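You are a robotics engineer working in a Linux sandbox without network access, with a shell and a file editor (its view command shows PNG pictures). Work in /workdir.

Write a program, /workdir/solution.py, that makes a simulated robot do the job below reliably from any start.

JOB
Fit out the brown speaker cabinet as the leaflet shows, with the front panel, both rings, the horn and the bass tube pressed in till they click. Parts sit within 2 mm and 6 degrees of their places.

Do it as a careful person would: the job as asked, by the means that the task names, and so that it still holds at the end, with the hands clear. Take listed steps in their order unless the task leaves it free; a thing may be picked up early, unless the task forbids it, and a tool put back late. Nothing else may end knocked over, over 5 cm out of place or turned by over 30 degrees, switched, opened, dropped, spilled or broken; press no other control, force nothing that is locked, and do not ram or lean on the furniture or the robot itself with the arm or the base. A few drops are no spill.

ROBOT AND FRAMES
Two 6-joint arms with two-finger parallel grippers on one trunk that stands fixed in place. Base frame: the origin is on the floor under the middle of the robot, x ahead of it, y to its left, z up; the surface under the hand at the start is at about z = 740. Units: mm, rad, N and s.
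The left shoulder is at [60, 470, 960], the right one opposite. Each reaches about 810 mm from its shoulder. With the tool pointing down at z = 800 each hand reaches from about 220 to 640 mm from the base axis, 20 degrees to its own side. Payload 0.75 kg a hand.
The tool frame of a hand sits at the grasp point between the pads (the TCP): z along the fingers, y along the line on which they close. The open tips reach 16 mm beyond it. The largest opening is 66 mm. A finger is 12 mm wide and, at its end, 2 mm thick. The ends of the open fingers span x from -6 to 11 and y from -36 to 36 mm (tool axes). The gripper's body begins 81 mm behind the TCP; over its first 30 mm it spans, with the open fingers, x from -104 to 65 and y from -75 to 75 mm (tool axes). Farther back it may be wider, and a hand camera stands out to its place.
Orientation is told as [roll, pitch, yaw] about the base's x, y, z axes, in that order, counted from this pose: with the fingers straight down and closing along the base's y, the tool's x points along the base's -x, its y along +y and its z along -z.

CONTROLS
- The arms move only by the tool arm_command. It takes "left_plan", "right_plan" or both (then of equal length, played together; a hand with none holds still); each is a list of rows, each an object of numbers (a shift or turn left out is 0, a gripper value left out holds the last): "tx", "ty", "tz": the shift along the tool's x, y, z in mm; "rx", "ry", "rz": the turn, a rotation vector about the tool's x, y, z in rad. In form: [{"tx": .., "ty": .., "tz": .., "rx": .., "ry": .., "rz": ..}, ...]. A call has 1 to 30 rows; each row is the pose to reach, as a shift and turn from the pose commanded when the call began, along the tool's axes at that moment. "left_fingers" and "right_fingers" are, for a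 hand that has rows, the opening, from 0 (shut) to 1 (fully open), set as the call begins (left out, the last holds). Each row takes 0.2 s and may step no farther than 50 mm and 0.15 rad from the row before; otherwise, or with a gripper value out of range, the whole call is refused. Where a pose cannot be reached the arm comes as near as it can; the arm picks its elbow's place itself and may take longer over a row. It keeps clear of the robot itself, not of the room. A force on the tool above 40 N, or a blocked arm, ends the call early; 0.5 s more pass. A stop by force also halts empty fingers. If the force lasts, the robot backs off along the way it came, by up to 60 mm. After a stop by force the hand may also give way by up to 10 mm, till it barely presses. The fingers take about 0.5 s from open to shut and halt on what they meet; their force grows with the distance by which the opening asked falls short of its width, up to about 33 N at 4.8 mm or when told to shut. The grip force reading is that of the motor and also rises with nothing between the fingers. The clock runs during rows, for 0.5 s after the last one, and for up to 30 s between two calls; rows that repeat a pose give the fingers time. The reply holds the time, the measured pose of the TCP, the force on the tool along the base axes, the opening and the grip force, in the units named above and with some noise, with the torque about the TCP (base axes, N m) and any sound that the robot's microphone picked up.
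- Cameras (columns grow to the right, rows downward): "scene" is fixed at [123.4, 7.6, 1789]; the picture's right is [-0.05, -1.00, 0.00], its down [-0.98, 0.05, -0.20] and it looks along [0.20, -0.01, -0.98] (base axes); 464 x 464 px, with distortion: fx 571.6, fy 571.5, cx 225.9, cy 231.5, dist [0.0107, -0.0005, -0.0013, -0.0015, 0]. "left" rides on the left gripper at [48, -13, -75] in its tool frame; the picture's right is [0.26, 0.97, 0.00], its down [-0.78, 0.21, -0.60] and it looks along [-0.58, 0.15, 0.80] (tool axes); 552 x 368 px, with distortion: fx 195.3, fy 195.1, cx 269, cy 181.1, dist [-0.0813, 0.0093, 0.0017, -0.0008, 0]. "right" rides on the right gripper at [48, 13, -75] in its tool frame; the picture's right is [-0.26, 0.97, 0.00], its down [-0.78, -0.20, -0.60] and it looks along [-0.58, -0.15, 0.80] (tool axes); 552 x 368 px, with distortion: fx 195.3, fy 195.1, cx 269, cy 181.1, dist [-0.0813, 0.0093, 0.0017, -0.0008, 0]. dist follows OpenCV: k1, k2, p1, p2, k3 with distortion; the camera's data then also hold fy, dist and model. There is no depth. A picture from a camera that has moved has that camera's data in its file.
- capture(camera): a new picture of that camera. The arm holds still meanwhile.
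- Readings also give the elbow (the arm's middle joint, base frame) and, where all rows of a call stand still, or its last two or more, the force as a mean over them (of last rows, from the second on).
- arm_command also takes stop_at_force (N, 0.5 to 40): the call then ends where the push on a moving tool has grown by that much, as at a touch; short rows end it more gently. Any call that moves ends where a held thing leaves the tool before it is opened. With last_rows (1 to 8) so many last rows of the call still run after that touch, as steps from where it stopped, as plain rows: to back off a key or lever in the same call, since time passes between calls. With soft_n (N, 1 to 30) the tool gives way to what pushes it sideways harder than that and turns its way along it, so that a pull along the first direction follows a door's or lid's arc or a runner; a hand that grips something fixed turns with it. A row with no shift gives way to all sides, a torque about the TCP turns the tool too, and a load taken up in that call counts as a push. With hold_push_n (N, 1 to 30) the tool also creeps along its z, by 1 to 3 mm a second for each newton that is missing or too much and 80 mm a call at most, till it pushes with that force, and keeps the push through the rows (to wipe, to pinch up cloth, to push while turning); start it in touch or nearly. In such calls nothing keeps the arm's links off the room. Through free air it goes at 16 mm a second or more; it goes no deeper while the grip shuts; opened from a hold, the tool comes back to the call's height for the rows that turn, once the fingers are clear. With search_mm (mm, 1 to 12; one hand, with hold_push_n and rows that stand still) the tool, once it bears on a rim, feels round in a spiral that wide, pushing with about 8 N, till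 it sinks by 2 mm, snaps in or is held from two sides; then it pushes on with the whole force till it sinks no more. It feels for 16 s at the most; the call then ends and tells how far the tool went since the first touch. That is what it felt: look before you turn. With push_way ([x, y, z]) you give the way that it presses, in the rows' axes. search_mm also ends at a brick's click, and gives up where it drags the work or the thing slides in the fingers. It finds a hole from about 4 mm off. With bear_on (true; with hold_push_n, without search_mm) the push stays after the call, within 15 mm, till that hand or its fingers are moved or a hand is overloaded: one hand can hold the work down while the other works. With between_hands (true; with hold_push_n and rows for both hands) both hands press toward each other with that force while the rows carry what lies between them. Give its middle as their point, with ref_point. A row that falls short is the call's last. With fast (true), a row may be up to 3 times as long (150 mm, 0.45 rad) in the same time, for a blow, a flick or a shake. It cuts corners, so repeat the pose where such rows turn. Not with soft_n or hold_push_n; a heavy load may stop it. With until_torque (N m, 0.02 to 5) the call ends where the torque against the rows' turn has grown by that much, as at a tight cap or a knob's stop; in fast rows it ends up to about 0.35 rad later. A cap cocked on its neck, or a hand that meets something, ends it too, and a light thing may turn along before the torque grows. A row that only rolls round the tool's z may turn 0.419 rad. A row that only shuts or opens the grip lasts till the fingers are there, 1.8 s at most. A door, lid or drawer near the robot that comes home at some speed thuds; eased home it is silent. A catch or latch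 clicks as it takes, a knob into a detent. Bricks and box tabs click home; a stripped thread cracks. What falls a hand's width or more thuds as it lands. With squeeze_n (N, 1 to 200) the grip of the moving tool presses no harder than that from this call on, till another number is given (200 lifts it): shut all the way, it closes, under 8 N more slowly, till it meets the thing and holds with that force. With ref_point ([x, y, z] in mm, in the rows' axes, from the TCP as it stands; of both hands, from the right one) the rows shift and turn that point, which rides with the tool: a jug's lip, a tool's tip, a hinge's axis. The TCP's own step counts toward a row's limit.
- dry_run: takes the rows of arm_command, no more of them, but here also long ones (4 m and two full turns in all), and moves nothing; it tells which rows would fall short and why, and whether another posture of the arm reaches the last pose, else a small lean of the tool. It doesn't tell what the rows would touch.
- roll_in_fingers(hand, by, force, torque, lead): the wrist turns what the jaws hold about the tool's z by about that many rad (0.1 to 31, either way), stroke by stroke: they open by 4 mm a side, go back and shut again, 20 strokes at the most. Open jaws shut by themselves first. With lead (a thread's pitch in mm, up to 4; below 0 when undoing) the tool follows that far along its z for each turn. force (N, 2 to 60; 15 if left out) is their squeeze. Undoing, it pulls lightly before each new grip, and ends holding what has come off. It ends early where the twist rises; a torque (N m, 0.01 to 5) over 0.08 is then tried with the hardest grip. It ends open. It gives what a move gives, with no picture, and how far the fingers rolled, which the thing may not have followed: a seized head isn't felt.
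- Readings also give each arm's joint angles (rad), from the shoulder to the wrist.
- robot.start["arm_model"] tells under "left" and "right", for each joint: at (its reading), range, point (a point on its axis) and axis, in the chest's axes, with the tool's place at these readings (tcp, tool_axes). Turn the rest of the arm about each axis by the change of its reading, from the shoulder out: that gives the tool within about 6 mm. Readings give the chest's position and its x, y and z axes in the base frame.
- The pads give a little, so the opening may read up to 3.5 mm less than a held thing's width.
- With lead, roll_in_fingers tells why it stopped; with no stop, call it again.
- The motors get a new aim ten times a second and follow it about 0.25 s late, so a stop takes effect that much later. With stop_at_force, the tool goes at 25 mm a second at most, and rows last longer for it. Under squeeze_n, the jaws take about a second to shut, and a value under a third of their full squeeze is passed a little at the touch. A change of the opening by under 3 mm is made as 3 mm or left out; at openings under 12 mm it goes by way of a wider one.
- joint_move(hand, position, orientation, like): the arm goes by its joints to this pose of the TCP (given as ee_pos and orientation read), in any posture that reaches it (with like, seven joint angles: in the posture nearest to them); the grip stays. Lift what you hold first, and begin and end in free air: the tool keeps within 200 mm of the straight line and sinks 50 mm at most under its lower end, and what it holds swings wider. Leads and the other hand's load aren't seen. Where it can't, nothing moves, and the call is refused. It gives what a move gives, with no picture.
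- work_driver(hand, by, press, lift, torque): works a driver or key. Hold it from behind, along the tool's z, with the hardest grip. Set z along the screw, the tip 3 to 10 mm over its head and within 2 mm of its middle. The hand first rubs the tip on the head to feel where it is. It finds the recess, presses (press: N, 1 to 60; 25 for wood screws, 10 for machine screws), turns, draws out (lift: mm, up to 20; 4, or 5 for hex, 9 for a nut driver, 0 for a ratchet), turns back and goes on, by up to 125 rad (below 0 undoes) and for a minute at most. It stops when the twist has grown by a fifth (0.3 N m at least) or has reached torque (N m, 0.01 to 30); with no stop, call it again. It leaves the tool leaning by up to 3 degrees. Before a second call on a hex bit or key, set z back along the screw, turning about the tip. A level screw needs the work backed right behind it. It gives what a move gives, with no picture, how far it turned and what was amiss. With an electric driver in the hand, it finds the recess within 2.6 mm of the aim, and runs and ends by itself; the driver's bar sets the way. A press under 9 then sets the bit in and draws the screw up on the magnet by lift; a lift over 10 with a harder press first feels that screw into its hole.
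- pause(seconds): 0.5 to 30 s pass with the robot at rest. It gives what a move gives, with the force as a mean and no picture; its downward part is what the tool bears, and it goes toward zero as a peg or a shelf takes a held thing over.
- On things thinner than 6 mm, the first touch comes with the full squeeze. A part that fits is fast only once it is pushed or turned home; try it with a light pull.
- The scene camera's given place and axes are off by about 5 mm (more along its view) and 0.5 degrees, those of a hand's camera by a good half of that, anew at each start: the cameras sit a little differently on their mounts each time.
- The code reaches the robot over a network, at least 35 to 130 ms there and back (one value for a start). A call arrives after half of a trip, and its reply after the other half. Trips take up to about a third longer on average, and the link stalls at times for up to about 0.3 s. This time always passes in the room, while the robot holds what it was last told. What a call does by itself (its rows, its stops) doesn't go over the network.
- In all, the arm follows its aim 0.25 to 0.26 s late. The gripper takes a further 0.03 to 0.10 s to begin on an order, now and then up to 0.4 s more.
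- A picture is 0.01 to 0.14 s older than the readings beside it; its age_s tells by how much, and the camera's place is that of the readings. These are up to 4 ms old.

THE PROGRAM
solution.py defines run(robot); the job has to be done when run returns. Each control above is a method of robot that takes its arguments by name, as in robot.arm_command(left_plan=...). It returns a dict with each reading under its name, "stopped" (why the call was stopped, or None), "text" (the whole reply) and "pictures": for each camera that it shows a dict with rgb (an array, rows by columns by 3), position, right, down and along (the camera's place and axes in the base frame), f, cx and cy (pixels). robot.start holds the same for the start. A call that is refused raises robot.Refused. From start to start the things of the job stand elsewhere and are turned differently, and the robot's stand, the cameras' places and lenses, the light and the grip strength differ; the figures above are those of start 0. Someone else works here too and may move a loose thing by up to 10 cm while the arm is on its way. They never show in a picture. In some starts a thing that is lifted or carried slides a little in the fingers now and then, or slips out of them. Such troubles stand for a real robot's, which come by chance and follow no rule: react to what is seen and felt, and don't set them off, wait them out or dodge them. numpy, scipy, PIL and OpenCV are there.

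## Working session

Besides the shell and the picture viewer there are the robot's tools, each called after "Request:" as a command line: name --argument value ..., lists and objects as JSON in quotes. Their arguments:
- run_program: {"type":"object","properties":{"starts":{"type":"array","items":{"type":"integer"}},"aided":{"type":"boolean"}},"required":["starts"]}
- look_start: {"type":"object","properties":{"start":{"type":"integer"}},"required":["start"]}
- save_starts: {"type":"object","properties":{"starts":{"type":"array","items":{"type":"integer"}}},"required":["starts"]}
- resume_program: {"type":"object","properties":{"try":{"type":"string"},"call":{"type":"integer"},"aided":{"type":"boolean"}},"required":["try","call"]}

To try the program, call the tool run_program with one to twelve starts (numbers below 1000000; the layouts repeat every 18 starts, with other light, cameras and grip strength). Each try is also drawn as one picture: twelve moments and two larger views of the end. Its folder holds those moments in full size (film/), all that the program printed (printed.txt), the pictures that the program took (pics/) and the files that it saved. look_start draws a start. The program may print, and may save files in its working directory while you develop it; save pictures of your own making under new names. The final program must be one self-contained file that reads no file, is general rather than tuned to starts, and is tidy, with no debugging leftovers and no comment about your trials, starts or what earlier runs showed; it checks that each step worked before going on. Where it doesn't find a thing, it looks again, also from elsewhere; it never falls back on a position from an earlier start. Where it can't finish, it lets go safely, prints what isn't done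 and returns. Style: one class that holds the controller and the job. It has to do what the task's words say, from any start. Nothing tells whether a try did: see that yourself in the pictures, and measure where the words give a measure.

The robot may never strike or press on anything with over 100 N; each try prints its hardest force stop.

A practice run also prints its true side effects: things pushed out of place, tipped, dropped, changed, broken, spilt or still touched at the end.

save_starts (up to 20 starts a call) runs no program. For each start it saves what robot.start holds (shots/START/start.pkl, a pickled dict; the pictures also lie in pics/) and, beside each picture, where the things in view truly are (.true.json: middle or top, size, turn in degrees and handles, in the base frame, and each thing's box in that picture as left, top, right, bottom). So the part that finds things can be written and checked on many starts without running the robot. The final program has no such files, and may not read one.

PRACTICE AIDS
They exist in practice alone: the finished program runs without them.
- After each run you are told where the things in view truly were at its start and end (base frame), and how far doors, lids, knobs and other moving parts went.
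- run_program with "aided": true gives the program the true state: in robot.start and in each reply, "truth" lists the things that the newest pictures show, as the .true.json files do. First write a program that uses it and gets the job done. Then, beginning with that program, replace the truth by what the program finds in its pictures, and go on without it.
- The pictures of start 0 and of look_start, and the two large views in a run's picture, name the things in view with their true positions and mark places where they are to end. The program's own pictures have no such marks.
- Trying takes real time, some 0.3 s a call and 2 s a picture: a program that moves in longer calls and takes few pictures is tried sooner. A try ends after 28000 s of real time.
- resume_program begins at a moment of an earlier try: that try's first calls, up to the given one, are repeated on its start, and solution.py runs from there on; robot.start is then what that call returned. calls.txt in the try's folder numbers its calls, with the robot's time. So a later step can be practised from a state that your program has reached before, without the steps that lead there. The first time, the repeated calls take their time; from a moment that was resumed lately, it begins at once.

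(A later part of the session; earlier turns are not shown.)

```bash
cd /workdir; cat src/00* 2>/dev/null; cat src/10_geometry.py src/15_hand.py src/20_things.py
```

```text
"""Fit out the slim speaker cabinet as its leaflet shows.

Every thing is known by its shape.  The cameras find it by laying that shape's
edges and colours over the picture, and the cabinet and the fingertips serve as
the marks against which the arms are calibrated.  A part goes to its place in
one carry where an arm can do that, else by way of a free spot on the table.
Lengths are in mm and angles in rad; a pose is a 4 x 4 matrix.
"""
from functools import cache
from itertools import product
from types import SimpleNamespace as Record

import cv2
import numpy as np
from numpy.linalg import inv, norm
from scipy.optimize import least_squares
from scipy.spatial import ConvexHull
from scipy.spatial.transform import Rotation

# ---------------------------------------------------------------- poses

X, Y, Z = np.eye(3)
DEGREE = np.pi / 180
TABLE = 740.0
CLUTTER = 40.0
AMPLE = 25.0
WORKPLACE = (220, 720), (-540, 420)


def unit(vector):
    return vector / norm(vector, axis=-1, keepdims=True)


def turn(vector):
    return Rotation.from_rotvec(vector).as_matrix()


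def turn_vector(axes):
    return Rotation.from_matrix(axes).as_rotvec()


def turn_y(angle):
    cos, sin = np.cos(angle), np.sin(angle)
    return np.array([[cos, 0, sin], [0, 1, 0], [-sin, 0, cos]])


def turn_z(angle):
    cos, sin = np.cos(angle), np.sin(angle)
    return np.array([[cos, -sin, 0], [sin, cos, 0], [0, 0, 1]])


def frame(place=(0, 0, 0), axes=np.eye(3)):
    pose = np.eye(4)
    pose[:3, :3], pose[:3, 3] = axes, place
    return pose


def carry(pose, points):
    return points @ pose[:3, :3].T + pose[:3, 3]


def shifted(pose, shift):
    return frame(pose[:3, 3] + shift, pose[:3, :3])


def nudged(pose, step):
    """The pose after a step: a shift, and a turn about its own origin."""
    return frame(pose[:3, 3] + step[:3], turn(step[3:]) @ pose[:3, :3])


def step_between(first, second):
    return np.r_[second[:3, 3] - first[:3, 3], turn_vector(second[:3, :3] @ first[:3, :3].T)]


def heading(pose):
    return np.arctan2(pose[1, 0], pose[0, 0])


def levelled(pose, rest=np.eye(4)):
    """The nearest pose in which a thing that rests so is on the table."""
    base = pose @ inv(rest)
    return frame([*base[:2, 3], TABLE], turn_z(heading(base))) @ rest


def around(pose, reach):
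    return [(middle - reach, middle + reach) for middle in pose[:2, 3]]


def spread(shifts, degrees, axes=np.eye(3)):
    """How far a pose may be off: six steps of one standard deviation, as columns."""
    return np.kron(np.eye(2), axes) * np.r_[shifts, np.multiply(degrees, DEGREE)]


# ---------------------------------------------------------------- the arms

LINK, ELBOW_OFFSET, WRIST_TO_TCP, WRIST_REACH = 300.0, 59.55, 199.75, 594.0
JOINT_LOW = np.array([-2.9, -1.7, 0.58, -2.6, 0.25, -2.95])
JOINT_HIGH = np.array([2.9, 1.18, 2.9, 2.6, 2.1, 2.95])
JOINT_PLAY = np.array([5, 11, 8, 2, 2, 4]) * 1e-3
JOINT_STIFFNESS = np.array([280, 275, 250, 80, 90, 50]) * 1e3
STRAIGHT_DOWN = np.diag([-1.0, 1, -1])
FULL_OPENING = 66.0
STAND_CORNER = np.array([165, 0, 950])

# What calibration finds, and how large it may be: the offsets of all joints but the first, the camera's seat,
# the shoulder's height, and the place and heading of the cabinet that serves as the mark.
RIG_ERRORS = np.r_[np.multiply([0.5, 0.5, 2.2, 2.2, 2.2], DEGREE), 4, 4, 4, [0.3 * DEGREE] * 3, 1.5, 20, 20, 4 * DEGREE]


def make_rig(hand, errors=0 * RIG_ERRORS):
    """An arm's geometry, with its errors given as shares of their usual sizes."""
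    side, errors = 1 if hand == "right" else -1, errors * RIG_ERRORS
    axes = [[-0.256 * side, -0.776, -0.577], [0.967, -0.205 * side, -0.153 * side], [0, -0.597, 0.802]]
    mount = frame([48, 13 * side, -75], Rotation.from_matrix(axes).as_matrix())
    return Record(mirror=np.array([side, 1, 1, side, 1, side]), offsets=np.r_[0, errors[:5]],
                  mount=nudged(mount, errors[5:11]), shoulder=np.array([60, -470 * side, 960 + errors[11]]))


def chain(rig, joints):
    """The tool's pose at these joint readings, with a point and the axis of each joint."""
    swing, lift, bend, roll, pitch, spin = (joints + rig.offsets) * rig.mirror
    swung = turn_z(swing)
    elbow = rig.shoulder + swung @ turn_y(lift) @ [ELBOW_OFFSET, 0, LINK]
    forearm = swung @ turn_y(lift + bend)
    wrist = elbow + LINK * forearm[:, 2]
    rolled = forearm @ turn_z(roll)
    tool = rolled @ turn_y(pitch) @ turn_z(spin)
    points = np.array([rig.shoulder, rig.shoulder, elbow, wrist, wrist, wrist])
    axes = np.array([Z, swung[:, 1], swung[:, 1], forearm[:, 2], rolled[:, 1], tool[:, 2]])
    return frame(wrist + WRIST_TO_TCP * tool[:, 2], tool), points, axes * rig.mirror[:, None]


def forward(rig, joints):
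    return chain(rig, joints)[0]


def jacobian(rig, joints, point=(0, 0, 0)):
    """How a point that rides with the tool shifts and turns with each joint."""
    tool, points, axes = chain(rig, joints)
    return np.r_[np.cross(axes, carry(tool, np.array(point)) - points).T, axes.T]


def inverse(rig, tool):
    """The joint readings, elbow up, that bring the tool to a pose."""
    wrist = tool[:3, 3] - WRIST_TO_TCP * tool[:3, 2] - rig.shoulder
    upper, crook = np.hypot(LINK, ELBOW_OFFSET), np.arctan2(ELBOW_OFFSET, LINK)
    bend = np.arccos(np.clip((wrist @ wrist - upper**2 - LINK**2) / (2 * upper * LINK), -1, 1))
    swing = np.arctan2(wrist[1], wrist[0])
    lift = np.arctan2(norm(wrist[:2]), wrist[2])
    lift -= np.arctan2(LINK * np.sin(bend), upper + LINK * np.cos(bend))
    rest = (turn_z(swing) @ turn_y(lift + bend)).T @ tool[:3, :3]
    roll, spin = np.arctan2(rest[1, 2], rest[0, 2]), np.arctan2(rest[2, 1], -rest[2, 0])
    pitch = np.arccos(np.clip(rest[2, 2], -1, 1))
    return np.array([swing, lift - crook, bend + crook, roll, pitch, spin]) * rig.mirror - rig.offsets


def joint_margin(rig, joints):
    """How far the joints stay from the ends of their travel."""
    return np.minimum(joints * rig.mirror - JOINT_LOW, JOINT_HIGH - joints * rig.mirror).min()


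def drawn_in(rig, tool, by):
    """The pose moved toward the shoulder by so much, and farther if it is out of reach."""
    wrist = tool[:3, 3] - WRIST_TO_TCP * tool[:3, 2] - rig.shoulder
    out = norm(wrist[:2])
    by = max(min(by, out - 250), out - np.sqrt(max(WRIST_REACH**2 - wrist[2] ** 2, 1)), 0)
    return shifted(tool, -by * unit(wrist * [1, 1, 0]))


def eased(step, pace):
    """Shares of a step, one for each row, that start and stop softly."""
    count = int(1.5 * max(norm(step[:3]) / pace, norm(step[3:]) / 0.12) + 1.9)
    share = np.arange(1, count + 1) / count
    return share**2 * (3 - 2 * share)


def straight_path(rig, start, goal, pace=30):
    step = step_between(start, goal)
    return [inverse(rig, nudged(start, share * step)) for share in eased(step, pace)]


def joint_path(rig, start, goal, pace=38):
    first, last = inverse(rig, start), inverse(rig, goal)
    step = np.r_[goal[:3, 3] - start[:3, 3], np.abs(last - first).max(), 0, 0]
    return [first + share * (last - first) for share in eased(step, pace)]


# ---------------------------------------------------------------- shapes


def block(x, y, z):
    return np.array(list(product(x, y, z)), float)


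def round_points(radius, z, middle=(0, 0), count=24):
    angles = np.arange(count) * 2 * np.pi / count
    return np.c_[radius * np.cos(angles), radius * np.sin(angles), np.full(count, z)] + [*middle, 0]


def drum(radius, z, middle=(0, 0)):
    return np.vstack([round_points(radius, height, middle) for height in z])


def cone(radii, z):
    return np.vstack([round_points(radius, height) for radius, height in zip(radii, z)])


def collar(inner, outer, z):
    """A hollow drum, as a list of convex pieces."""
    rims = [round_points(radius, height, count=16) for radius in (inner * 1.02, outer) for height in z]
    return [np.vstack([rim[[k - 1, k]] for rim in rims]) for k in range(16)]


def line(start, end, pitch=2.0):
    """An edge: rows of a point and the edge's direction there."""
    start, end = np.array(start, float), np.array(end, float)
    count = int(np.clip(norm(end - start) / pitch, 3, 50))
    points = start + (np.arange(count)[:, None] + 1) / (count + 1) * (end - start)
    return np.c_[points, np.tile(unit(end - start), (count, 1))]


def rectangle(x, y, z):
    return [line((x[0], v, z), (x[1], v, z)) for v in y] + [line((u, y[0], z), (u, y[1], z)) for u in x]


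def uprights(x, y, z):
    return [line((u, v, z[0]), (u, v, z[1])) for u, v in product(x, y)]


def box_edges(x, y, z):
    return rectangle(x, y, z[1]) + rectangle(x, y, z[0]) + uprights(x, y, z)


def carry_edge(pose, edge):
    return np.c_[carry(pose, edge[:, :3]), edge[:, 3:] @ pose[:3, :3].T]


def spots(x, y, z, count):
    return block(np.linspace(*x, count[0]), np.linspace(*y, count[1]), [z])


def circle(radius, z, middle=(0, 0)):
    points = round_points(radius, z, middle, int(np.clip(3 * radius, 24, 64)))
    return np.c_[points, unit(np.cross(Z, points - [*middle, 0]))]


def rod(radius, z, middle=(0, 0)):
    """A round wall, whose outline depends on where it is seen from."""
    return block([middle[0]], [middle[1]], z), radius


def shape(solids, edges=(), rods=(), paint=None, turns=1):
    """A thing's convex pieces, the edges that show on it, and spots of known colour.

    It looks the same at so many turns about its z axis; 0 stands for a round thing.
    """
    faces = [np.unique(ConvexHull(solid).equations.round(4), axis=0) for solid in solids]
    corners = np.vstack(solids)
    return Record(planes=np.vstack(faces), starts=np.cumsum([0] + [len(f) for f in faces[:-1]]),
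                  corners=corners[ConvexHull(corners).vertices], edges=list(edges), rods=rods,
                  low=corners.min(0), high=corners.max(0), radius=norm(corners[:, :2], axis=1).max(),
                  size=norm(corners, axis=1).max(), paint=paint or {}, turns=turns, solids=solids)


def merged(*members):
    """One shape made of several, each given with its pose."""
    solids, edges, rods, paint = [], [], [], {}
    for form, pose in members:
        solids += [carry(pose, solid) for solid in form.solids]
        edges += [carry_edge(pose, edge) for edge in form.edges]
        rods += [(carry(pose, ends), radius) for ends, radius in form.rods]
        for colour, points in form.paint.items():
            paint[colour] = np.vstack([*paint.get(colour, []), carry(pose, points)])
    return shape(solids, edges, rods, paint, members[0][0].turns)


def footprint(form, pose):
    return cv2.convexHull(carry(pose, form.corners)[:, :2].astype(np.float32))[:, 0]


def distance(form, points):
    """How far each point lies outside a shape, at the least."""
    heights = points @ form.planes[:, :3].T + form.planes[:, 3]
    return np.maximum.reduceat(heights, form.starts, axis=1).min(1)


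def gap(form, pose, points):
    """The least distance from points to a shape, as far as it is less than ample."""
    local = carry(inv(pose), points)
    near = local[((local > form.low - AMPLE) & (local < form.high + AMPLE)).all(1)]
    return distance(form, near).min(initial=AMPLE) if len(near) else AMPLE


def hidden(form, eye, points, margin):
    """Which points have the shape, grown by the margin, between them and the eye."""
    slope = (points - eye) @ form.planes[:, :3].T + 1e-9
    crossing = (margin - form.planes[:, :3] @ eye - form.planes[:, 3]) / slope
    enter = np.maximum.reduceat(np.where(slope < 0, np.maximum(crossing, 0), 0), form.starts, axis=1)
    leave = np.minimum.reduceat(np.where(slope > 0, np.minimum(crossing, 1), 1), form.starts, axis=1)
    return (enter < leave).any(1)


def outline(form, eye):
    """The shape's edge points for this eye, and the number of the edge that each is on."""
    edges = list(form.edges)
    for (start, end), radius in form.rods:
        across = np.cross(unit(end - start), eye - start)
        cos = min(radius / (norm(across) + 1e-9), 1)
        across = unit(across + 1e-9)
        for sin in (np.sqrt(1 - cos**2), -np.sqrt(1 - cos**2)):
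            offset = radius * (cos * np.cross(across, unit(end - start)) + sin * across)
            edges.append(line(start + offset, end + offset, 1.2))
    return np.vstack(edges), np.repeat(np.arange(len(edges)), [len(edge) for edge in edges])


# ---------------------------------------------------------------- the hand


@cache
def finger_shape(opening, hand):
    """Both fingers in the tool frame, with the edges that stand out in the hand's own camera."""
    sections = ((16, -2, 8.3, 0, 2.5), (-18, -14.5, 18.5, 0, 17), (-45, -24, 27, 2, 27),
                (-54, -25, 37, 2, 28), (-72, -26, 37, 2, 28))
    solids, edges = [], []
    for side in (1, -1):
        rims = [block((far, near), (inner, outer), [z]) for z, far, near, inner, outer in sections]
        marks = [line((-2.06, 0.05, 16), (-24.03, 6.12, -45)), line((-1.6, 0.05, 16.15), (7.9, 0.05, 16.15), 1.2)]
        if (side > 0) == (hand == "right"):
            marks.append(line((8.22, 1.15, 16), (14.48, 17.13, -18), 1.5))
        else:
            marks.append(line((8.34, 0.05, 16), (18.12, 3.43, -18), 1.5))
        solids += [(np.vstack(rims[k:k + 2]) + Y * opening / 2) * [1, side, 1] for k in range(4)]
        edges += [(mark + np.r_[Y * opening / 2, 0, 0, 0]) * np.tile([1, side, 1], 2) for mark in marks]
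    return shape(solids, edges)


@cache
def hand_points(opening):
    """Points all over the fingers, and points all over the gripper's body."""
    finger = []
    for z in (*np.arange(16, -20, -2.5), *np.arange(-22, -75, -6)):
        far, near, outer = (np.interp(-z, (-16, 18, 45, 54, 72), sizes) for sizes in
                            ((-3.5, -15, -24, -25, -26), (9, 19, 27, 37, 37), (2.5, 17, 27, 28, 28)))
        finger.append(block(np.linspace(far, near, 5), (opening / 2, opening / 2 + outer), [z]))
    parts = (((-35, 30), (-80, 80), (-81, -130)), ((30, 66), (-30, 30), (-74, -115)),
             ((-110, -35), (-30, 30), (-92, -150)), ((-42, 42), (-42, 42), (-130, -240)))
    body = [block(*(np.linspace(*span, int(np.ptp(span) / 14) + 2) for span in part)) for part in parts]
    body = [points[((points == points.min(0)) | (points == points.max(0))).any(1)] for points in body]
    return np.vstack(finger + [points * [1, -1, 1] for points in finger]), np.vstack(body)


# ---------------------------------------------------------------- the things

# Brightness, redness and blueness against the table, and how much each varies.
COLOURS = {
    "brown": ((-0.45, 0.27, -0.14), (0.35, 0.1, 0.08)),
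    "wood": ((-0.3, 0.18, -0.25), (0.5, 0.06, 0.08)),
    "black": ((-1.0, 0.01, -0.01), (0.36, 0.07, 0.09)),
    "grey": ((-0.53, 0, 0.05), (0.2, 0.05, 0.06)),
    "yellow": ((-0.03, 0.2, -0.8), (0.4, 0.08, 0.25)),
    "green": ((-0.35, -0.42, -0.3), (0.3, 0.16, 0.15)),
    "cream": ((0.27, 0.06, -0.23), (0.22, 0.05, 0.07)),
    "red": ((-0.7, 0.75, -0.02), (0.3, 0.22, 0.1)),
    "silver": ((0.15, 0.01, 0.02), (0.4, 0.05, 0.06)),
    "gold": ((0.1, 0.05, -0.12), (0.3, 0.06, 0.08)),
    "paper": ((0.23, 0.035, -0.01), (0.25, 0.05, 0.06)),
}

# The cabinet's x axis points to the end marked FOAM; a part's axes are the cabinet's when it is in its place.
RIM, PANEL_TOP = 62.0, 71.0
SLOTS = (-66.0, 35.0)
HOLES = ((-86.0, 12.2), (-37.0, 22.4), (14.0, 13.4), (65.0, 22.4))
LEAFLET_LEAN, LEAFLET_WIDTH, LEAFLET_DEPTH = 16 * DEGREE, 420.0, 120.0


def cabinet_shape():
    solids = [block((-116, 116), (-38, 38), (0, 8.1)), block((-42.6, 12.9), (-22.6, 22.6), (0, 10))]
    edges = box_edges((-116, 116), (-38, 38), (0.6, RIM)) + rectangle((-110, 110), (-32, 32), RIM)
    edges += rectangle((-108, 108), (-30, 30), RIM - 2) + rectangle((64.7, 78.9), (-20, 20), 8.35)
    edges += rectangle((-103, 103), (-30, 30), 8.1) + rectangle((-42.6, 12.9), (-22.6, 22.6), 10)
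    wall = ((6, 0), (6, RIM), (0, RIM), (-2, RIM - 2), (-2, 0))
    for side in (1, -1):
        solids.append(np.array([(u, side * (32 + out), z) for u in (-116, 116) for out, z in wall]))
        solids.append(np.array([(side * (110 + out), v, z) for v in (-38, 38) for out, z in wall]))
        solids.append(block((103 * side, 116 * side), (-31, 31), (0, 55.3)))
        edges.append(line((103 * side, -30, 55.3), (103 * side, 30, 55.3)))
        for slot, end in product(SLOTS, (1, -1)):
            rib = (slot + 3.4 * end, slot + 7.5 * end)
            solids.append(block(rib, (23.9 * side, 31 * side), (0, 52)))
            edges += [line((u, 23.9 * side, 10), (u, 23.9 * side, 48), 4) for u in rib]
    paint = {"brown": spots((-110, 110), (-35, 35), RIM, (11, 2)), "wood": spots((-95, 55), (-14, 14), 10, (6, 3))}
    return shape(solids, edges, paint=paint)


def leaflet_shape():
    sheet = frame(axes=turn_y(LEAFLET_LEAN) @ [[0, 0, -1], [0, 1, 0], [1, 0, 0]])
    edges = rectangle((5, 306), (-210, 210), 0) + rectangle((30.4, 70.2), (-194.8, -73.6), 0)
    dark = np.array([(36, -90), (64, -90), (37, -142), (63, -142), (36, 30), (48, 0), (60, -35), (225, 125)])
    paint = {"yellow": block((44, 56), (-115, -168), [0]), "black": np.c_[dark, 0 * dark[:, 0]],
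             "paper": block((22, 110, 195), (190, 60, -60, -190), [0])}
    return shape([carry(sheet, block((0, 306), (-210, 210), (-3, 0)))], [carry_edge(sheet, edge) for edge in edges],
                 paint={colour: carry(sheet, points) for colour, points in paint.items()})


def stand_shape():
    walls = [block((24 * side + 3.6 * end, 24 * side + 5.4 * end), (-24, 24), (0, 15.6))
             for side, end in product((1, -1), (1, -1))]
    edges = rectangle((-38, 38), (-24, 24), 4.5) + [line((x, -24, 15.5), (x, 24, 15.5)) for x in (-28, -20, 20, 28)]
    return shape([block((-38, 38), (-24, 24), (0, 4.5)), *walls], edges + rectangle((-38, 38), (-24, 24), 0.6),
                 paint={"black": spots((-14, 14), (-18, 18), 4.5, (3, 4))}, turns=2)


def brace_shape():
    faces, ends = (-2.95, 2.95), (-29.2, 29.2)
    solids = [block(faces, (10 * side, 29.2 * side), (0, 46.8)) for side in (1, -1)]
    solids += [block(faces, ends, z) for z in ((0, 13.4), (33.4, 46.8))]
    holes = [carry_edge(frame((x, 0, 23.4), turn_y(np.pi / 2)), circle(11.2, 0)) for x in faces]
    paint = np.vstack([spots((0, 0), (-25, 25), 46.8, (1, 7)), block(faces, (-20, 20), (20, 40))])
    return shape(solids, box_edges(faces, ends, (0.2, 46.8)) + holes, paint={"wood": paint}, turns=2)


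def foam_shape():
    size = (-18.5, 18.5), (-23.55, 23.55), (1.2, 34.7)
    paint = {"cream": spots((-14, 14), (-19, 19), 34.7, (3, 4))}
    return shape([block(*size)], box_edges(*size), paint=paint, turns=2)


def board_shape():
    capacitor, coil = frame((-14, 0, 7.25), turn(X * np.pi / 2)), (8, 0)
    solids = [block((-23.2, 23.2), (-18.2, 18.2), (0, 1)), drum(10.8, (0, 22), coil), drum(11.9, (20.5, 22), coil),
              carry(capacitor, drum(5.05, (-12.9, 12.9)))]
    edges = rectangle((-23.2, 23.2), (-18.25, 18.25), 0.8) + [circle(11.86, 21.9, coil), circle(11.86, 2.3, coil)]
    edges += [carry_edge(capacitor, circle(5.05, end)) for end in (-12.9, 12.9)]
    rods = [rod(10.8, (4, 19), coil), (carry(capacitor, block([0], [0], (-12.9, 12.9))), 5.05)]
    paint = {"green": block((-20, -5, 8, 20), (-15.5, 15.5), [1]), "yellow": spots((-14, -14), (-9, 9), 12.3, (1, 4)),
             "black": round_points(6, 22, coil, 4)}
    return shape(solids, edges, rods, paint)


def panel_shape():
    size = (-107.45, 107.45), (-29.55, 29.55), (0, 15.65)
    edges = box_edges(*size) + [circle(radius, 15.65, (u, 0)) for u, radius in HOLES]
    return shape([block(*size)], edges, paint={"grey": block((-100, -68, -8, 14, 36, 92), (-23, 23), [15.65])})


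def woofer_shape():
    solids = [drum(25.85, (23.4, 24.1)), *collar(21, 25.7, (23.4, 29)), drum(16.1, (0, 11.5)),
              cone((12, 21.5), (11.5, 23.4))]
    edges = [circle(18.55, 28.6), circle(25.9, 29.3), circle(25.85, 23.4), circle(6.75, 24.2), circle(16.15, 0.6)]
    paint = {"yellow": round_points(13, 26.5, count=10), "black": round_points(23, 29.3, count=10)}
    return shape(solids, edges, [rod(16.15, (0.6, 11.5))], paint, turns=0)


def tweeter_shape():
    solids = [drum(15.8, (11.75, 17.5)), drum(12.6, (0, 11.75)), cone((7, 3), (17.5, 22.5))]
    edges = [circle(15.9, 17.5), circle(15.65, 11.75), circle(7.5, 17.5), circle(12.3, 0.6)]
    paint = {"black": round_points(12, 17.5, count=10), "gold": round_points(2.5, 22.5, count=3)}
    return shape(solids, edges, paint=paint, turns=0)


def ring_shape():
    edges = [circle(29.25, 10), circle(23.4, 10), circle(29.5, 0.6), circle(23.4, 6.8)]
    return shape(collar(23.4, 29.3, (6.8, 10)) + collar(26.5, 29.3, (0, 6.8)), edges,
                 paint={"silver": round_points(26.3, 10, count=12)}, turns=0)


def horn_shape():
    edges = [circle(19.33, 14), circle(19.33, 0.6), circle(9.3, 8.45), circle(14.95, 14)]
    return shape(collar(15, 19.3, (0, 14)) + collar(9.3, 15, (8, 8.4)), edges, [rod(19.33, (0.6, 14))],
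                 {"red": round_points(16.5, 14, count=12)}, turns=0)


def tube_shape():
    solids = [drum(15.85, (36.3, 43.9)), drum(11.55, (2.9, 36.3)), cone((9.75, 11.55), (0, 2.9))]
    edges = [circle(15.85, 43.9), circle(15.85, 36.3), circle(9.75, 0), circle(11.55, 2.9)]
    paint = np.vstack([round_points(11.55, z, count=7) for z in (8, 19, 30)] + [round_points(12, 43.9, count=5)])
    return shape(solids, edges, [rod(11.55, (2.9, 36.3)), rod(15.85, (36.3, 43.9))], {"black": paint}, turns=0)


FORMS = {"cabinet": cabinet_shape(), "leaflet": leaflet_shape(), "stand": stand_shape(), "brace": brace_shape(),
         "foam": foam_shape(), "board": board_shape(), "panel": panel_shape(), "woofer": woofer_shape(),
         "tweeter": tweeter_shape(), "ring": ring_shape(), "horn": horn_shape(), "tube": tube_shape()}


IN_STAND = [frame((x, 0, 5)) for x in (-24, 24)]
FORMS["rack"] = merged(*((FORMS["brace"], pose) for pose in IN_STAND), (FORMS["stand"], frame()))

# How a thing may rest, where that is not just upright on the table.
RESTS = {"tube": [frame((0, 0, 13.6), turn_y(84 * DEGREE)) @ frame((0, 0, -22)), frame()],
         "brace": [frame(5 * Z), frame()]}

# The leaflet's steps: which part goes where in the cabinet.
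STEPS = (("brace", SLOTS[0], 8.1), ("brace", SLOTS[1], 8.1), ("foam", 71.5, 8.1), ("board", -15, 10),
         ("panel", 0, 55.3), ("tweeter", 14, 59.25), ("woofer", -37, 47.6), ("woofer", 65, 47.6),
         ("horn", 14, PANEL_TOP), ("ring", -37, PANEL_TOP), ("ring", 65, PANEL_TOP), ("tube", -86, 34.7))
CLICKING = "panel", "horn", "ring", "tube"


def thing(name, pose=None):
    return Record(name=name, form=FORMS[name], pose=pose, rest=RESTS.get(name, [frame()])[0])
```

```bash
cd /workdir; cat src/25_grasps.py src/30_vision.py src/35_calibration.py
```

```text
# ---------------------------------------------------------------- grasps

FINGERTIP = np.array([3.0, 0, 16])
TILTS = [0] + [sign * tilt for tilt in (6, 12, 18, 24, 29, 34, 38, 42, 45) for sign in (1, -1)]
DETOUR = 7.0


def grasps(points, beyond, width, spins, tilts=TILTS, spare=(9, 7), squeeze=200, cost=0):
    """Ways to take a part, as poses of the tool in the part's frame.

    The pads meet it at a point, with the tips so far beyond that.  The tool is spun about the part's upright
    and tilted about the line on which the fingers close.  They open wider by the spares to take it and to let go.
    """
    taking, leaving = (min(width + extra, FULL_OPENING) for extra in spare)
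    return [Record(tool=frame(point, turn_z(spin * DEGREE) @ turn_y(tilt * DEGREE) @ STRAIGHT_DOWN)
                   @ frame(beyond * Z - FINGERTIP), width=width, taking=taking, leaving=leaving, squeeze=squeeze,
                   cost=cost + 0.04 * norm(np.subtract(point, points[0])))
            for point, spin, tilt in product(points, spins, tilts)]


GRASPS = {
    "brace": grasps([(0, 0, 41), (0, 10, 41), (0, -10, 41)], 6, 6, [90], spare=(12, 9))
    + grasps([(0, 0, 43)], 4, 58.4, [0], cost=2),
    "foam": grasps([(0, 0, 32), (0, 10, 32), (0, -10, 32)], 4, 38, [90], spare=(10, 3), squeeze=6)
    + grasps([(0, 0, 32)], 4, 48, [0], spare=(10, 3), squeeze=6),
    "board": grasps([(8, 0, 19)], 4, 23, range(0, 360, 30)),
    "panel": grasps([(0, 0, 12.5)], 4, 59, [0, 180], range(-24, 25, 6))
    + grasps([(-7, 0, 12)], 4, 18, [90, -90], range(-18, 19, 6), cost=3),
    "tweeter": grasps([(0, 0, 15)], 4, 31.6, [0]),
    "woofer": grasps([(0, 0, 26.5)], 4, 51.7, [0]),
    "horn": grasps([(0, 0, 9)], 5, 38.6, [0]),
    "ring": grasps([(0, 0, 7)], 4, 58.6, [0]),
    "tube": grasps([(0, 0, 40)], 5, 31.7, [0], [-84, -66, -58, -50, -42, -34, 0, 34, 42, 50, 58, 66, 84]),
}

# How far above its place a part may be let go.
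DROPS = {"brace": (0, 16, 18), "tweeter": (0, 2, 4), "woofer": (0, 2, 4), "tube": (3, 5, 7), "foam": (0, 2, 4, 7, 11, 15)}

# The heights above its place at which a part is lined up anew before it goes on down.
HALTS = {"brace": (57, 46.5), "foam": (57, 4), "board": (55, 4), "panel": (9.5,), "tweeter": (14.5,),
         "woofer": (26,), "horn": (9,), "ring": (9,), "tube": (39,)}


def alike(form, pose):
    """All the poses in which a shape looks as it does in this one."""
    count = form.turns or 24
    return [pose @ frame(axes=turn_z(2 * np.pi * k / count)) for k in range(count)]


def strain(rig, tool, rise):
    """How awkward it is for an arm to be at a pose and so far above it."""
    joints = inverse(rig, tool)
    margin = joint_margin(rig, joints)
    if margin > 0.02:
        margin = min(margin, joint_margin(rig, inverse(rig, shifted(tool, rise * Z))))
    return 4 * np.arccos(-tool[2, 2].clip(-1, 1)) ** 2 + 0.1 / margin + 0.05 * joints[5] ** 2 if margin > 0.02 else np.inf


# ---------------------------------------------------------------- seeing

WAYS = 8


def make_view(picture, camera, error=0.3):
    """A picture with its edges sorted by direction, from a camera whose pose is off by some degrees of error."""
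    image = cv2.GaussianBlur(picture["rgb"].astype(np.float32), (0, 0), 0.6)
    pale = image[(np.ptp(image, axis=2) < 0.25 * image.max(2)) & (image.min(2) > 70)]
    white = np.median(pale, axis=0) if len(pale) > 500 else np.full(3, 150.0)
    image = (image * (150 / white)).astype(np.float32)
    slopes = np.stack([cv2.Sobel(np.sqrt(image + 10), cv2.CV_32F, 1 - k, k) for k in (0, 1)])
    strongest = (slopes**2).sum(0).argmax(2)[None, :, :, None]
    across, down = np.take_along_axis(slopes, strongest, axis=3)[..., 0] * 100
    edges = cv2.Canny(across.astype(np.int16), down.astype(np.int16), 110, 190, L2gradient=True) > 0
    ways = np.arctan2(down, across) % np.pi * WAYS / np.pi
    near = [edges & (np.abs((ways - k + WAYS / 2) % WAYS - WAYS / 2) < 0.9) for k in range(WAYS)]
    gaps = np.stack([cv2.distanceTransform((~mask).astype(np.uint8), cv2.DIST_L2, 3) for mask in near])
    red, green, blue = np.moveaxis(np.log((image + 12) / 162), 2, 0)
    return Record(image=image, gaps=np.minimum(gaps, 99), tones=np.dstack([green, red - green, blue - green]),
                  lens=[picture[key] for key in ("f", "fy", "cx", "cy")], distortion=picture["dist"],
                  camera=camera, error=error, blockers=[])


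def project(view, points):
    """Where points fall in the picture, and which of them are inside it."""
    local = (points - view.camera[:3, 3]) @ view.camera[:3, :3]
    depth = np.maximum(local[..., 2], 1)
    x, y = local[..., 0] / depth, local[..., 1] / depth
    k1, k2, p1, p2, k3 = view.distortion
    fx, fy, cx, cy = view.lens
    square = np.minimum(x * x + y * y, 6)
    radial = 1 + square * (k1 + square * (k2 + square * k3))
    column = fx * (x * radial + 2 * p1 * x * y + p2 * (square + 2 * x * x)) + cx
    row = fy * (y * radial + 2 * p2 * x * y + p1 * (square + 2 * y * y)) + cy
    height, width = view.image.shape[:2]
    inside = (depth > 15) & (column > 3) & (column < width - 4) & (row > 3) & (row < height - 4)
    return np.stack([column, row], -1), inside


def project_edges(view, points, directions):
    """As project, and with each edge's unit normal in the picture."""
    pixels, inside = project(view, points)
    along = project(view, points + 0.2 * directions)[0] - pixels
    return pixels, inside, unit(along[..., ::-1] * [-1, 1] + 1e-9)


def unhidden(view, points, others):
    """Which points the camera sees, past the fingers and past other things."""
    seen, eye = project(view, points)[1], view.camera[:3, 3]
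    rays = unit(points - eye)
    for form, pose in [*view.blockers, *others]:
        close = seen & (norm(np.cross(rays, pose[:3, 3] - eye), axis=1) < form.size + 2)
        if close.any():
            into = inv(pose)
            seen[close] = ~hidden(form, carry(into, eye), carry(into, points[close]), 1.2)
    return seen


def in_sight(view, form, pose, points, others):
    """Which of a shape's points the camera sees, past the shape itself too."""
    seen = unhidden(view, carry(pose, points), others)
    seen[seen] = ~hidden(form, carry(inv(pose), view.camera[:3, 3]), points[seen], -0.35)
    return seen


def features(view, form, pose, others):
    """The edge points and the coloured spots of a shape that are in sight and tell something."""
    edges, numbers = outline(form, carry(inv(pose), view.camera[:3, 3]))
    seen = in_sight(view, form, pose, edges[:, :3], others)
    edges, numbers = edges[seen], numbers[seen]
    pixels, _, normals = project_edges(view, carry(pose, edges[:, :3]), edges[:, 3:] @ pose[:3, :3].T)
    apart = pixels[:, None] - pixels
    crowded = (norm(apart, axis=2) < 5) & (np.abs((apart * normals).sum(2)) < 1.8)
    crowded &= (numbers[:, None] > numbers) & (np.abs(normals @ normals.T) > 0.8)
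    paint = {colour: spots[in_sight(view, form, pose, spots, others)] for colour, spots in form.paint.items()}
    return edges[~crowded.any(1)], {colour: spots for colour, spots in paint.items() if len(spots)}


def likeness(tones, colour):
    middle, width = COLOURS[colour]
    return 1 / (1 + (((tones - middle) / width) ** 2).sum(-1) ** 2 / 25)


def lookup(pixels, inside):
    return tuple(np.where(inside, pixels[..., k] + 0.5, 0).astype(int) for k in (1, 0))


def colour_match(view, paint, axes, places):
    """For each of many poses, how well the picture has the paint's colours: 0 to 1."""
    shares, weights = [np.ones(len(places))], [1e-6]
    for colour, spots in paint.items():
        pixels, inside = project(view, spots @ axes.transpose(0, 2, 1) + places[:, None])
        shares.append((likeness(view.tones[lookup(pixels, inside)], colour) * inside).mean(1))
        weights.append(np.sqrt(len(spots)))
    return np.average(shares, axis=0, weights=weights)


def edge_match(view, edges, axes, places, slack):
    """For each of many poses, the share of the edges that the picture has within the slack."""
    axes = axes.transpose(0, 2, 1)
    pixels, inside, normals = project_edges(view, edges[:, :3] @ axes + places[:, None], edges[:, 3:] @ axes)
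    ways = np.round(np.arctan2(normals[..., 1], normals[..., 0]) * WAYS / np.pi).astype(int) % WAYS
    return (inside / (1 + (view.gaps[(ways, *lookup(pixels, inside))] / slack) ** 2)).mean(1)


def edge_offsets(view, pixels, normals, reach):
    """How far along each normal the picture's edge lies, and whether there is one."""
    offsets = np.arange(-reach - 1, reach + 1.01, 0.5)
    profile = 0
    for aside in (-1, 0, 1):
        where = pixels + aside * normals[:, ::-1] * [-1, 1]
        where = (where[:, None] + offsets[:, None] * normals[:, None]).astype(np.float32)
        profile += cv2.remap(view.image, where, None, cv2.INTER_CUBIC, borderMode=cv2.BORDER_REPLICATE) / 3
    slope = norm(profile[:, 2:] - profile[:, :-2], axis=2)
    before, here, after, offsets = slope[:, :-2], slope[:, 1:-1], slope[:, 2:], offsets[2:-2]
    peaks = np.where((here >= before) & (here > after), here, 0)
    best = np.arange(len(pixels)), (np.sqrt(peaks) * np.exp(-0.5 * (offsets / reach) ** 2)).argmax(1)
    bulge = np.minimum((before - 2 * here + after)[best], -1e-6)
    return offsets[best[1]] + np.clip(0.25 * (before - after)[best] / bulge, -0.5, 0.5), peaks[best] > 5


def fit(view, form, guess, doubt, others=(), start=None):
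    """Pull a shape's edges onto the picture's.  Gives None where too little of it is in sight."""
    free = np.zeros(doubt.shape[1]) if start is None else start
    pose = nudged(guess, doubt @ free)
    edges, paint = features(view, form, pose, others)
    if len(edges) < 12:
        return None
    for reach in (2.5, 2, 1.5, 1.5):
        points = carry(pose, edges[:, :3])
        pixels, _, normals = project_edges(view, points, edges[:, 3:] @ pose[:3, :3].T)
        offsets, found = edge_offsets(view, pixels, normals, reach)
        pull = np.stack([((project(view, points + 0.05 * axis)[0] - pixels) * normals).sum(1) / 0.05
                         for axis in (X, Y, Z)], 1)
        slopes = np.c_[pull, np.cross(points - pose[:3, 3], pull)] @ doubt
        change = np.zeros(len(free))
        for _ in range(5):
            misses = offsets - slopes @ change
            weighted = slopes.T * (found / (1 + (misses / (0.4 * reach)) ** 2) ** 2 / 0.6**2)
            certainty = weighted @ slopes + np.eye(len(free))
            change = np.linalg.solve(certainty, weighted @ offsets - free)
        free = free + change
        pose = nudged(guess, doubt @ free)
    on_edge = np.mean(found / (1 + (misses / 0.7) ** 4))
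    colour = colour_match(view, paint, pose[None, :3, :3], pose[None, :3, 3])[0]
    return Record(pose=pose, quality=on_edge * (0.3 + 0.7 * colour), count=len(edges), surprise=norm(free),
                  covariance=doubt @ inv(certainty) @ doubt.T, on_edge=on_edge, colour=colour)


def thinned(rows, count):
    return rows[:: -(-len(rows) // count)]


def find(view, form, guess, doubt, others=()):
    """Search around a guess for a shape, coarse to fine, and fit the best few candidates."""
    edges, paint = features(view, form, guess, others)
    if len(edges) < 12:
        return None
    edges, paint = thinned(edges, 120), {colour: thinned(spots, 16) for colour, spots in paint.items()}
    pixels = project(view, carry(guess, edges[:, :3]))[0]
    moved = [project(view, carry(nudged(guess, step), edges[:, :3]))[0] - pixels for step in doubt.T]
    size = np.sqrt((np.array(moved) ** 2).sum((0, 2)).mean())
    chance = np.random.default_rng(0)
    best = np.zeros((1, doubt.shape[1]))
    for scale, count in ((1.3, 2000), (0.3, 900), (0.1, 600)):
        if size * scale < 0.7:
            break
        tried = np.vstack([best, best[np.arange(count) % len(best)] + scale * chance.normal(size=(count, len(best.T)))])
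        steps = tried @ doubt.T
        axes, places = turn(steps[:, 3:]) @ guess[:3, :3], guess[:3, 3] + steps[:, :3]
        score = edge_match(view, edges, axes, places, 0.8 + 0.15 * size * scale)
        score *= (0.3 + 0.7 * colour_match(view, paint, axes, places)) / (1 + 0.004 * (tried**2).sum(1))
        best = tried[np.argsort(-score)[:30]]
    starts = []
    for start in [*best, 0 * best[0]]:
        if all(norm(np.tensordot(start - other, moved, 1), axis=1).mean() > 1.5 for other in starts):
            starts.append(start)
    fits = [fit(view, form, guess, doubt, others, start) for start in starts[:4] + starts[4:][-1:]]
    return max(filter(None, fits), key=lambda found: found.quality - 0.003 * found.surprise**2, default=None)


def likely_places(view, form, rest, area, headings):
    """Scatter a resting shape over the places that have its first colour, and breed the poses that match."""
    above = carry(inv(rest), 1000 * Z - 300 * X)
    edges = outline(form, above)[0]
    edges = thinned(edges[~hidden(form, above, edges[:, :3], -0.35)], 70)
    paint = {colour: spots[~hidden(form, above, spots, -0.35)] for colour, spots in form.paint.items()}
    paint = {colour: thinned(spots, 12) for colour, spots in paint.items() if len(spots)}
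    colour, spots = next(iter(paint.items()))
    spots = carry(rest, spots)
    cells = np.meshgrid(*(np.arange(*span, 2.0) for span in area), TABLE + spots[:, 2].mean())
    cells = np.stack(cells, -1).reshape(-1, 3)
    pixels, inside = project(view, cells)
    odds = inside * likeness(view.tones[lookup(pixels, inside)], colour) ** 2
    if odds.sum() < 1:
        return []
    chance = np.random.default_rng(0)
    angles = chance.uniform(-headings, headings, 12000)
    places = cells[chance.choice(len(cells), len(angles), p=odds / odds.sum())]
    places -= (turn(angles[:, None] * Z) @ spots[chance.choice(len(spots), len(angles)), :, None])[..., 0]
    places[:, 2] = TABLE
    for blur in (4, 2.5, 1.5):
        axes = turn(angles[:, None] * Z)
        poses = axes @ rest[:3, :3], places + axes @ rest[:3, 3]
        slack = 0.6 + blur * view.lens[0] / norm(places - view.camera[:3, 3], axis=1)[:, None]
        order = np.argsort(-edge_match(view, edges, *poses, slack) * (0.15 + colour_match(view, paint, *poses)))
        kinds = np.c_[places[order, :2] / 25, angles[order]] // 1
        best = order[np.sort(np.unique(kinds, axis=0, return_index=True)[1])[:60]]
        jitter = chance.normal(size=(60, len(best), 3)) * blur * (np.arange(60) > 0)[:, None, None]
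        places = (places[best] + jitter * [1, 1, 0]).reshape(-1, 3)
        angles = (angles[best] + 1.5 * jitter[..., 2] / form.radius).ravel()
    return [frame(place, turn_z(angle)) for place, angle in zip(places[:len(best)], angles)]


def search(view, form, rest, area, others=(), count=3, headings=np.pi):
    """Search an area of the table for a shape that rests so.  Gives the likely places, fitted, the best first."""
    turns = form.turns if abs(rest[2, 2]) > 0.9 else 1
    guesses, fits = [], []
    for guess in likely_places(view, form, rest, area, headings * (turns > 0)):
        if len(guesses) < count and all(norm(guess[:3, 3] - other[:3, 3]) > 15 for other in guesses):
            guesses.append(guess)
    for guess, half in product(guesses, (0, np.pi)[:1 + (turns == 1 and headings > 2)]):
        ray = guess[:3, 3] - view.camera[:3, 3]
        doubt = spread([2.5, 2.5, 1], [view.error, view.error, min(120 / form.radius, 8) * (turns > 0)])
        doubt = np.c_[doubt, np.r_[ray * view.error * DEGREE / unit(ray)[2], 0, 0, 0]]
        fits.append(find(view, form, guess @ frame(axes=turn_z(half)) @ rest, doubt, others))
    return sorted(filter(None, fits), key=lambda found: -found.quality)


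def resting_doubt(item, slack):
    """How far a thing on the table may be off, if its place is known within the slack."""
    round_about_upright = not item.form.turns and abs(item.rest[2, 2]) > 0.9
    return spread([slack, slack, 1.5], [0.4, 0.4, 0 if round_about_upright else 40 * slack / item.form.radius + 0.5])


def find_in_all(views, form, guess, doubt, others=()):
    """Find a shape in every view that shows it.  Gives the mean pose, and the mean quality of the fits."""
    fits = list(filter(None, (find(view, form, guess, doubt, others) for view in views)))
    good = [found for found in fits if found.quality > 0.5]
    if not good:
        return Record(pose=guess, quality=0)
    weights = [inv(found.covariance + spread([0.5] * 3, [0.2] * 3) ** 2) for found in good]
    pulls = [weight @ step_between(guess, found.pose) for weight, found in zip(weights, good)]
    quality = np.average([found.quality for found in fits], weights=[found.count for found in fits])
    return Record(pose=nudged(guess, np.linalg.solve(sum(weights), sum(pulls))), quality=quality)


def table_edge(views, nearest):
    """The x of the table's front edge between the arms, given that of the nearest thing on it."""
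    xs, angles = block(np.arange(nearest - 150, nearest), np.arange(-4, 4.1, 0.5) * DEGREE, [0]).T[:2]
    lines = turn(angles[:, None] * Z), np.outer(xs, X) + TABLE * Z
    support = sum(edge_match(view, line((0, -250, 0), (0, 250, 0), 10), *lines, 1.2) for view in views)
    return xs[support > 0.8 * support.max()].max() if support.max() > 1.2 else nearest - 25


# ---------------------------------------------------------------- calibration


def corrected(cabinet, errors):
    x, y, angle = (errors * RIG_ERRORS)[-3:]
    return nudged(cabinet, np.array([x, y, 0, 0, 0, angle]))


def expected(hand, errors, joints, cabinet):
    """The cabinet's pose in the camera's frame at these joint readings; with none, that of the fingers."""
    rig = make_rig(hand, errors)
    return inv(rig.mount) if joints is None else inv(forward(rig, joints) @ rig.mount) @ corrected(cabinet, errors)


def sensitivity(hand, errors, joints, cabinet):
    pose = expected(hand, errors, joints, cabinet)
    return np.array([step_between(pose, expected(hand, errors + step, joints, cabinet))
                     for step in np.eye(len(errors)) * 0.01]).T / 0.01


def root(covariance):
    sizes, ways = np.linalg.eigh(covariance)
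    return ways * np.sqrt(np.maximum(sizes, 0))


def most_telling(hand, poses, cabinet, count):
    """Of many viewpoints, the few that tell most about an arm's errors."""
    rig, gains = make_rig(hand), []
    for pose in poses:
        away = norm(pose[:3, 3] - cabinet[:3, 3]) / 100 + 0.7
        slopes = sensitivity(hand, 0 * RIG_ERRORS, inverse(rig, pose), cabinet)
        slopes /= np.repeat([0.3 * away, 0.1 * DEGREE * away], 3)[:, None]
        gains.append(slopes.T @ slopes)
    certainty, chosen = np.eye(len(RIG_ERRORS)), []
    for _ in range(min(count, len(poses))):
        best = max(set(range(len(poses))) - set(chosen), key=lambda k: np.linalg.slogdet(certainty + gains[k])[1])
        chosen.append(best)
        certainty = certainty + gains[best]
    return sorted((poses[k] for k in chosen), key=lambda pose: inverse(rig, pose)[5])


def solve_calibration(hand, shots, opening, cabinet):
    """Find fingers and cabinet in each shot and fit the arm's errors to that, with ever narrower searches.

    Gives the arm's geometry, the cabinet's pose and the number of views of it that agree with them.
    """
    errors, fingers = 0 * RIG_ERRORS, finger_shape(opening, hand)
    unknown, unsteady = np.eye(len(errors)), spread([0.4] * 3, [0.15] * 3) ** 2

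    def misses(errors):
        return np.array([weight @ step_between(expected(hand, errors, joints, cabinet), pose)
                         for joints, pose, weight in sightings]).reshape(-1, 6)

    for used, caution, width in ((shots[:1], 1, 0.1), (shots, 4, 0.15), (shots, 4, 0.03), (shots, 4, 0)):
        sightings = []
        for shot, form in product(used, (fingers, FORMS["cabinet"])):
            joints = None if form is fingers else shot.joints
            slopes = sensitivity(hand, errors, joints, cabinet)
            doubt = root(slopes @ unknown @ slopes.T + 9 * unsteady)
            found = find(shot.view, form, expected(hand, errors, joints, cabinet), doubt)
            if found and form is fingers:
                shot.view.blockers = [(fingers, found.pose)]
            if found and found.quality > 0.4:
                sightings.append((joints, found.pose, inv(root(found.covariance + unsteady))))
        for scale in (20, 6, 3):
            trust = 1 / np.hypot(1, norm(misses(errors), axis=1, keepdims=True) / scale)
            solution = least_squares(lambda errors: np.r_[(trust * misses(errors)).ravel(), errors], errors, max_nfev=4)
            errors = solution.x
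        unknown = caution * inv(solution.jac.T @ solution.jac) + width**2 * np.eye(len(errors))
    agreeing = [norm(miss) < 3.5 for miss, sighting in zip(misses(errors), sightings) if sighting[0] is not None]
    return make_rig(hand, errors), corrected(cabinet, errors), sum(agreeing)
```

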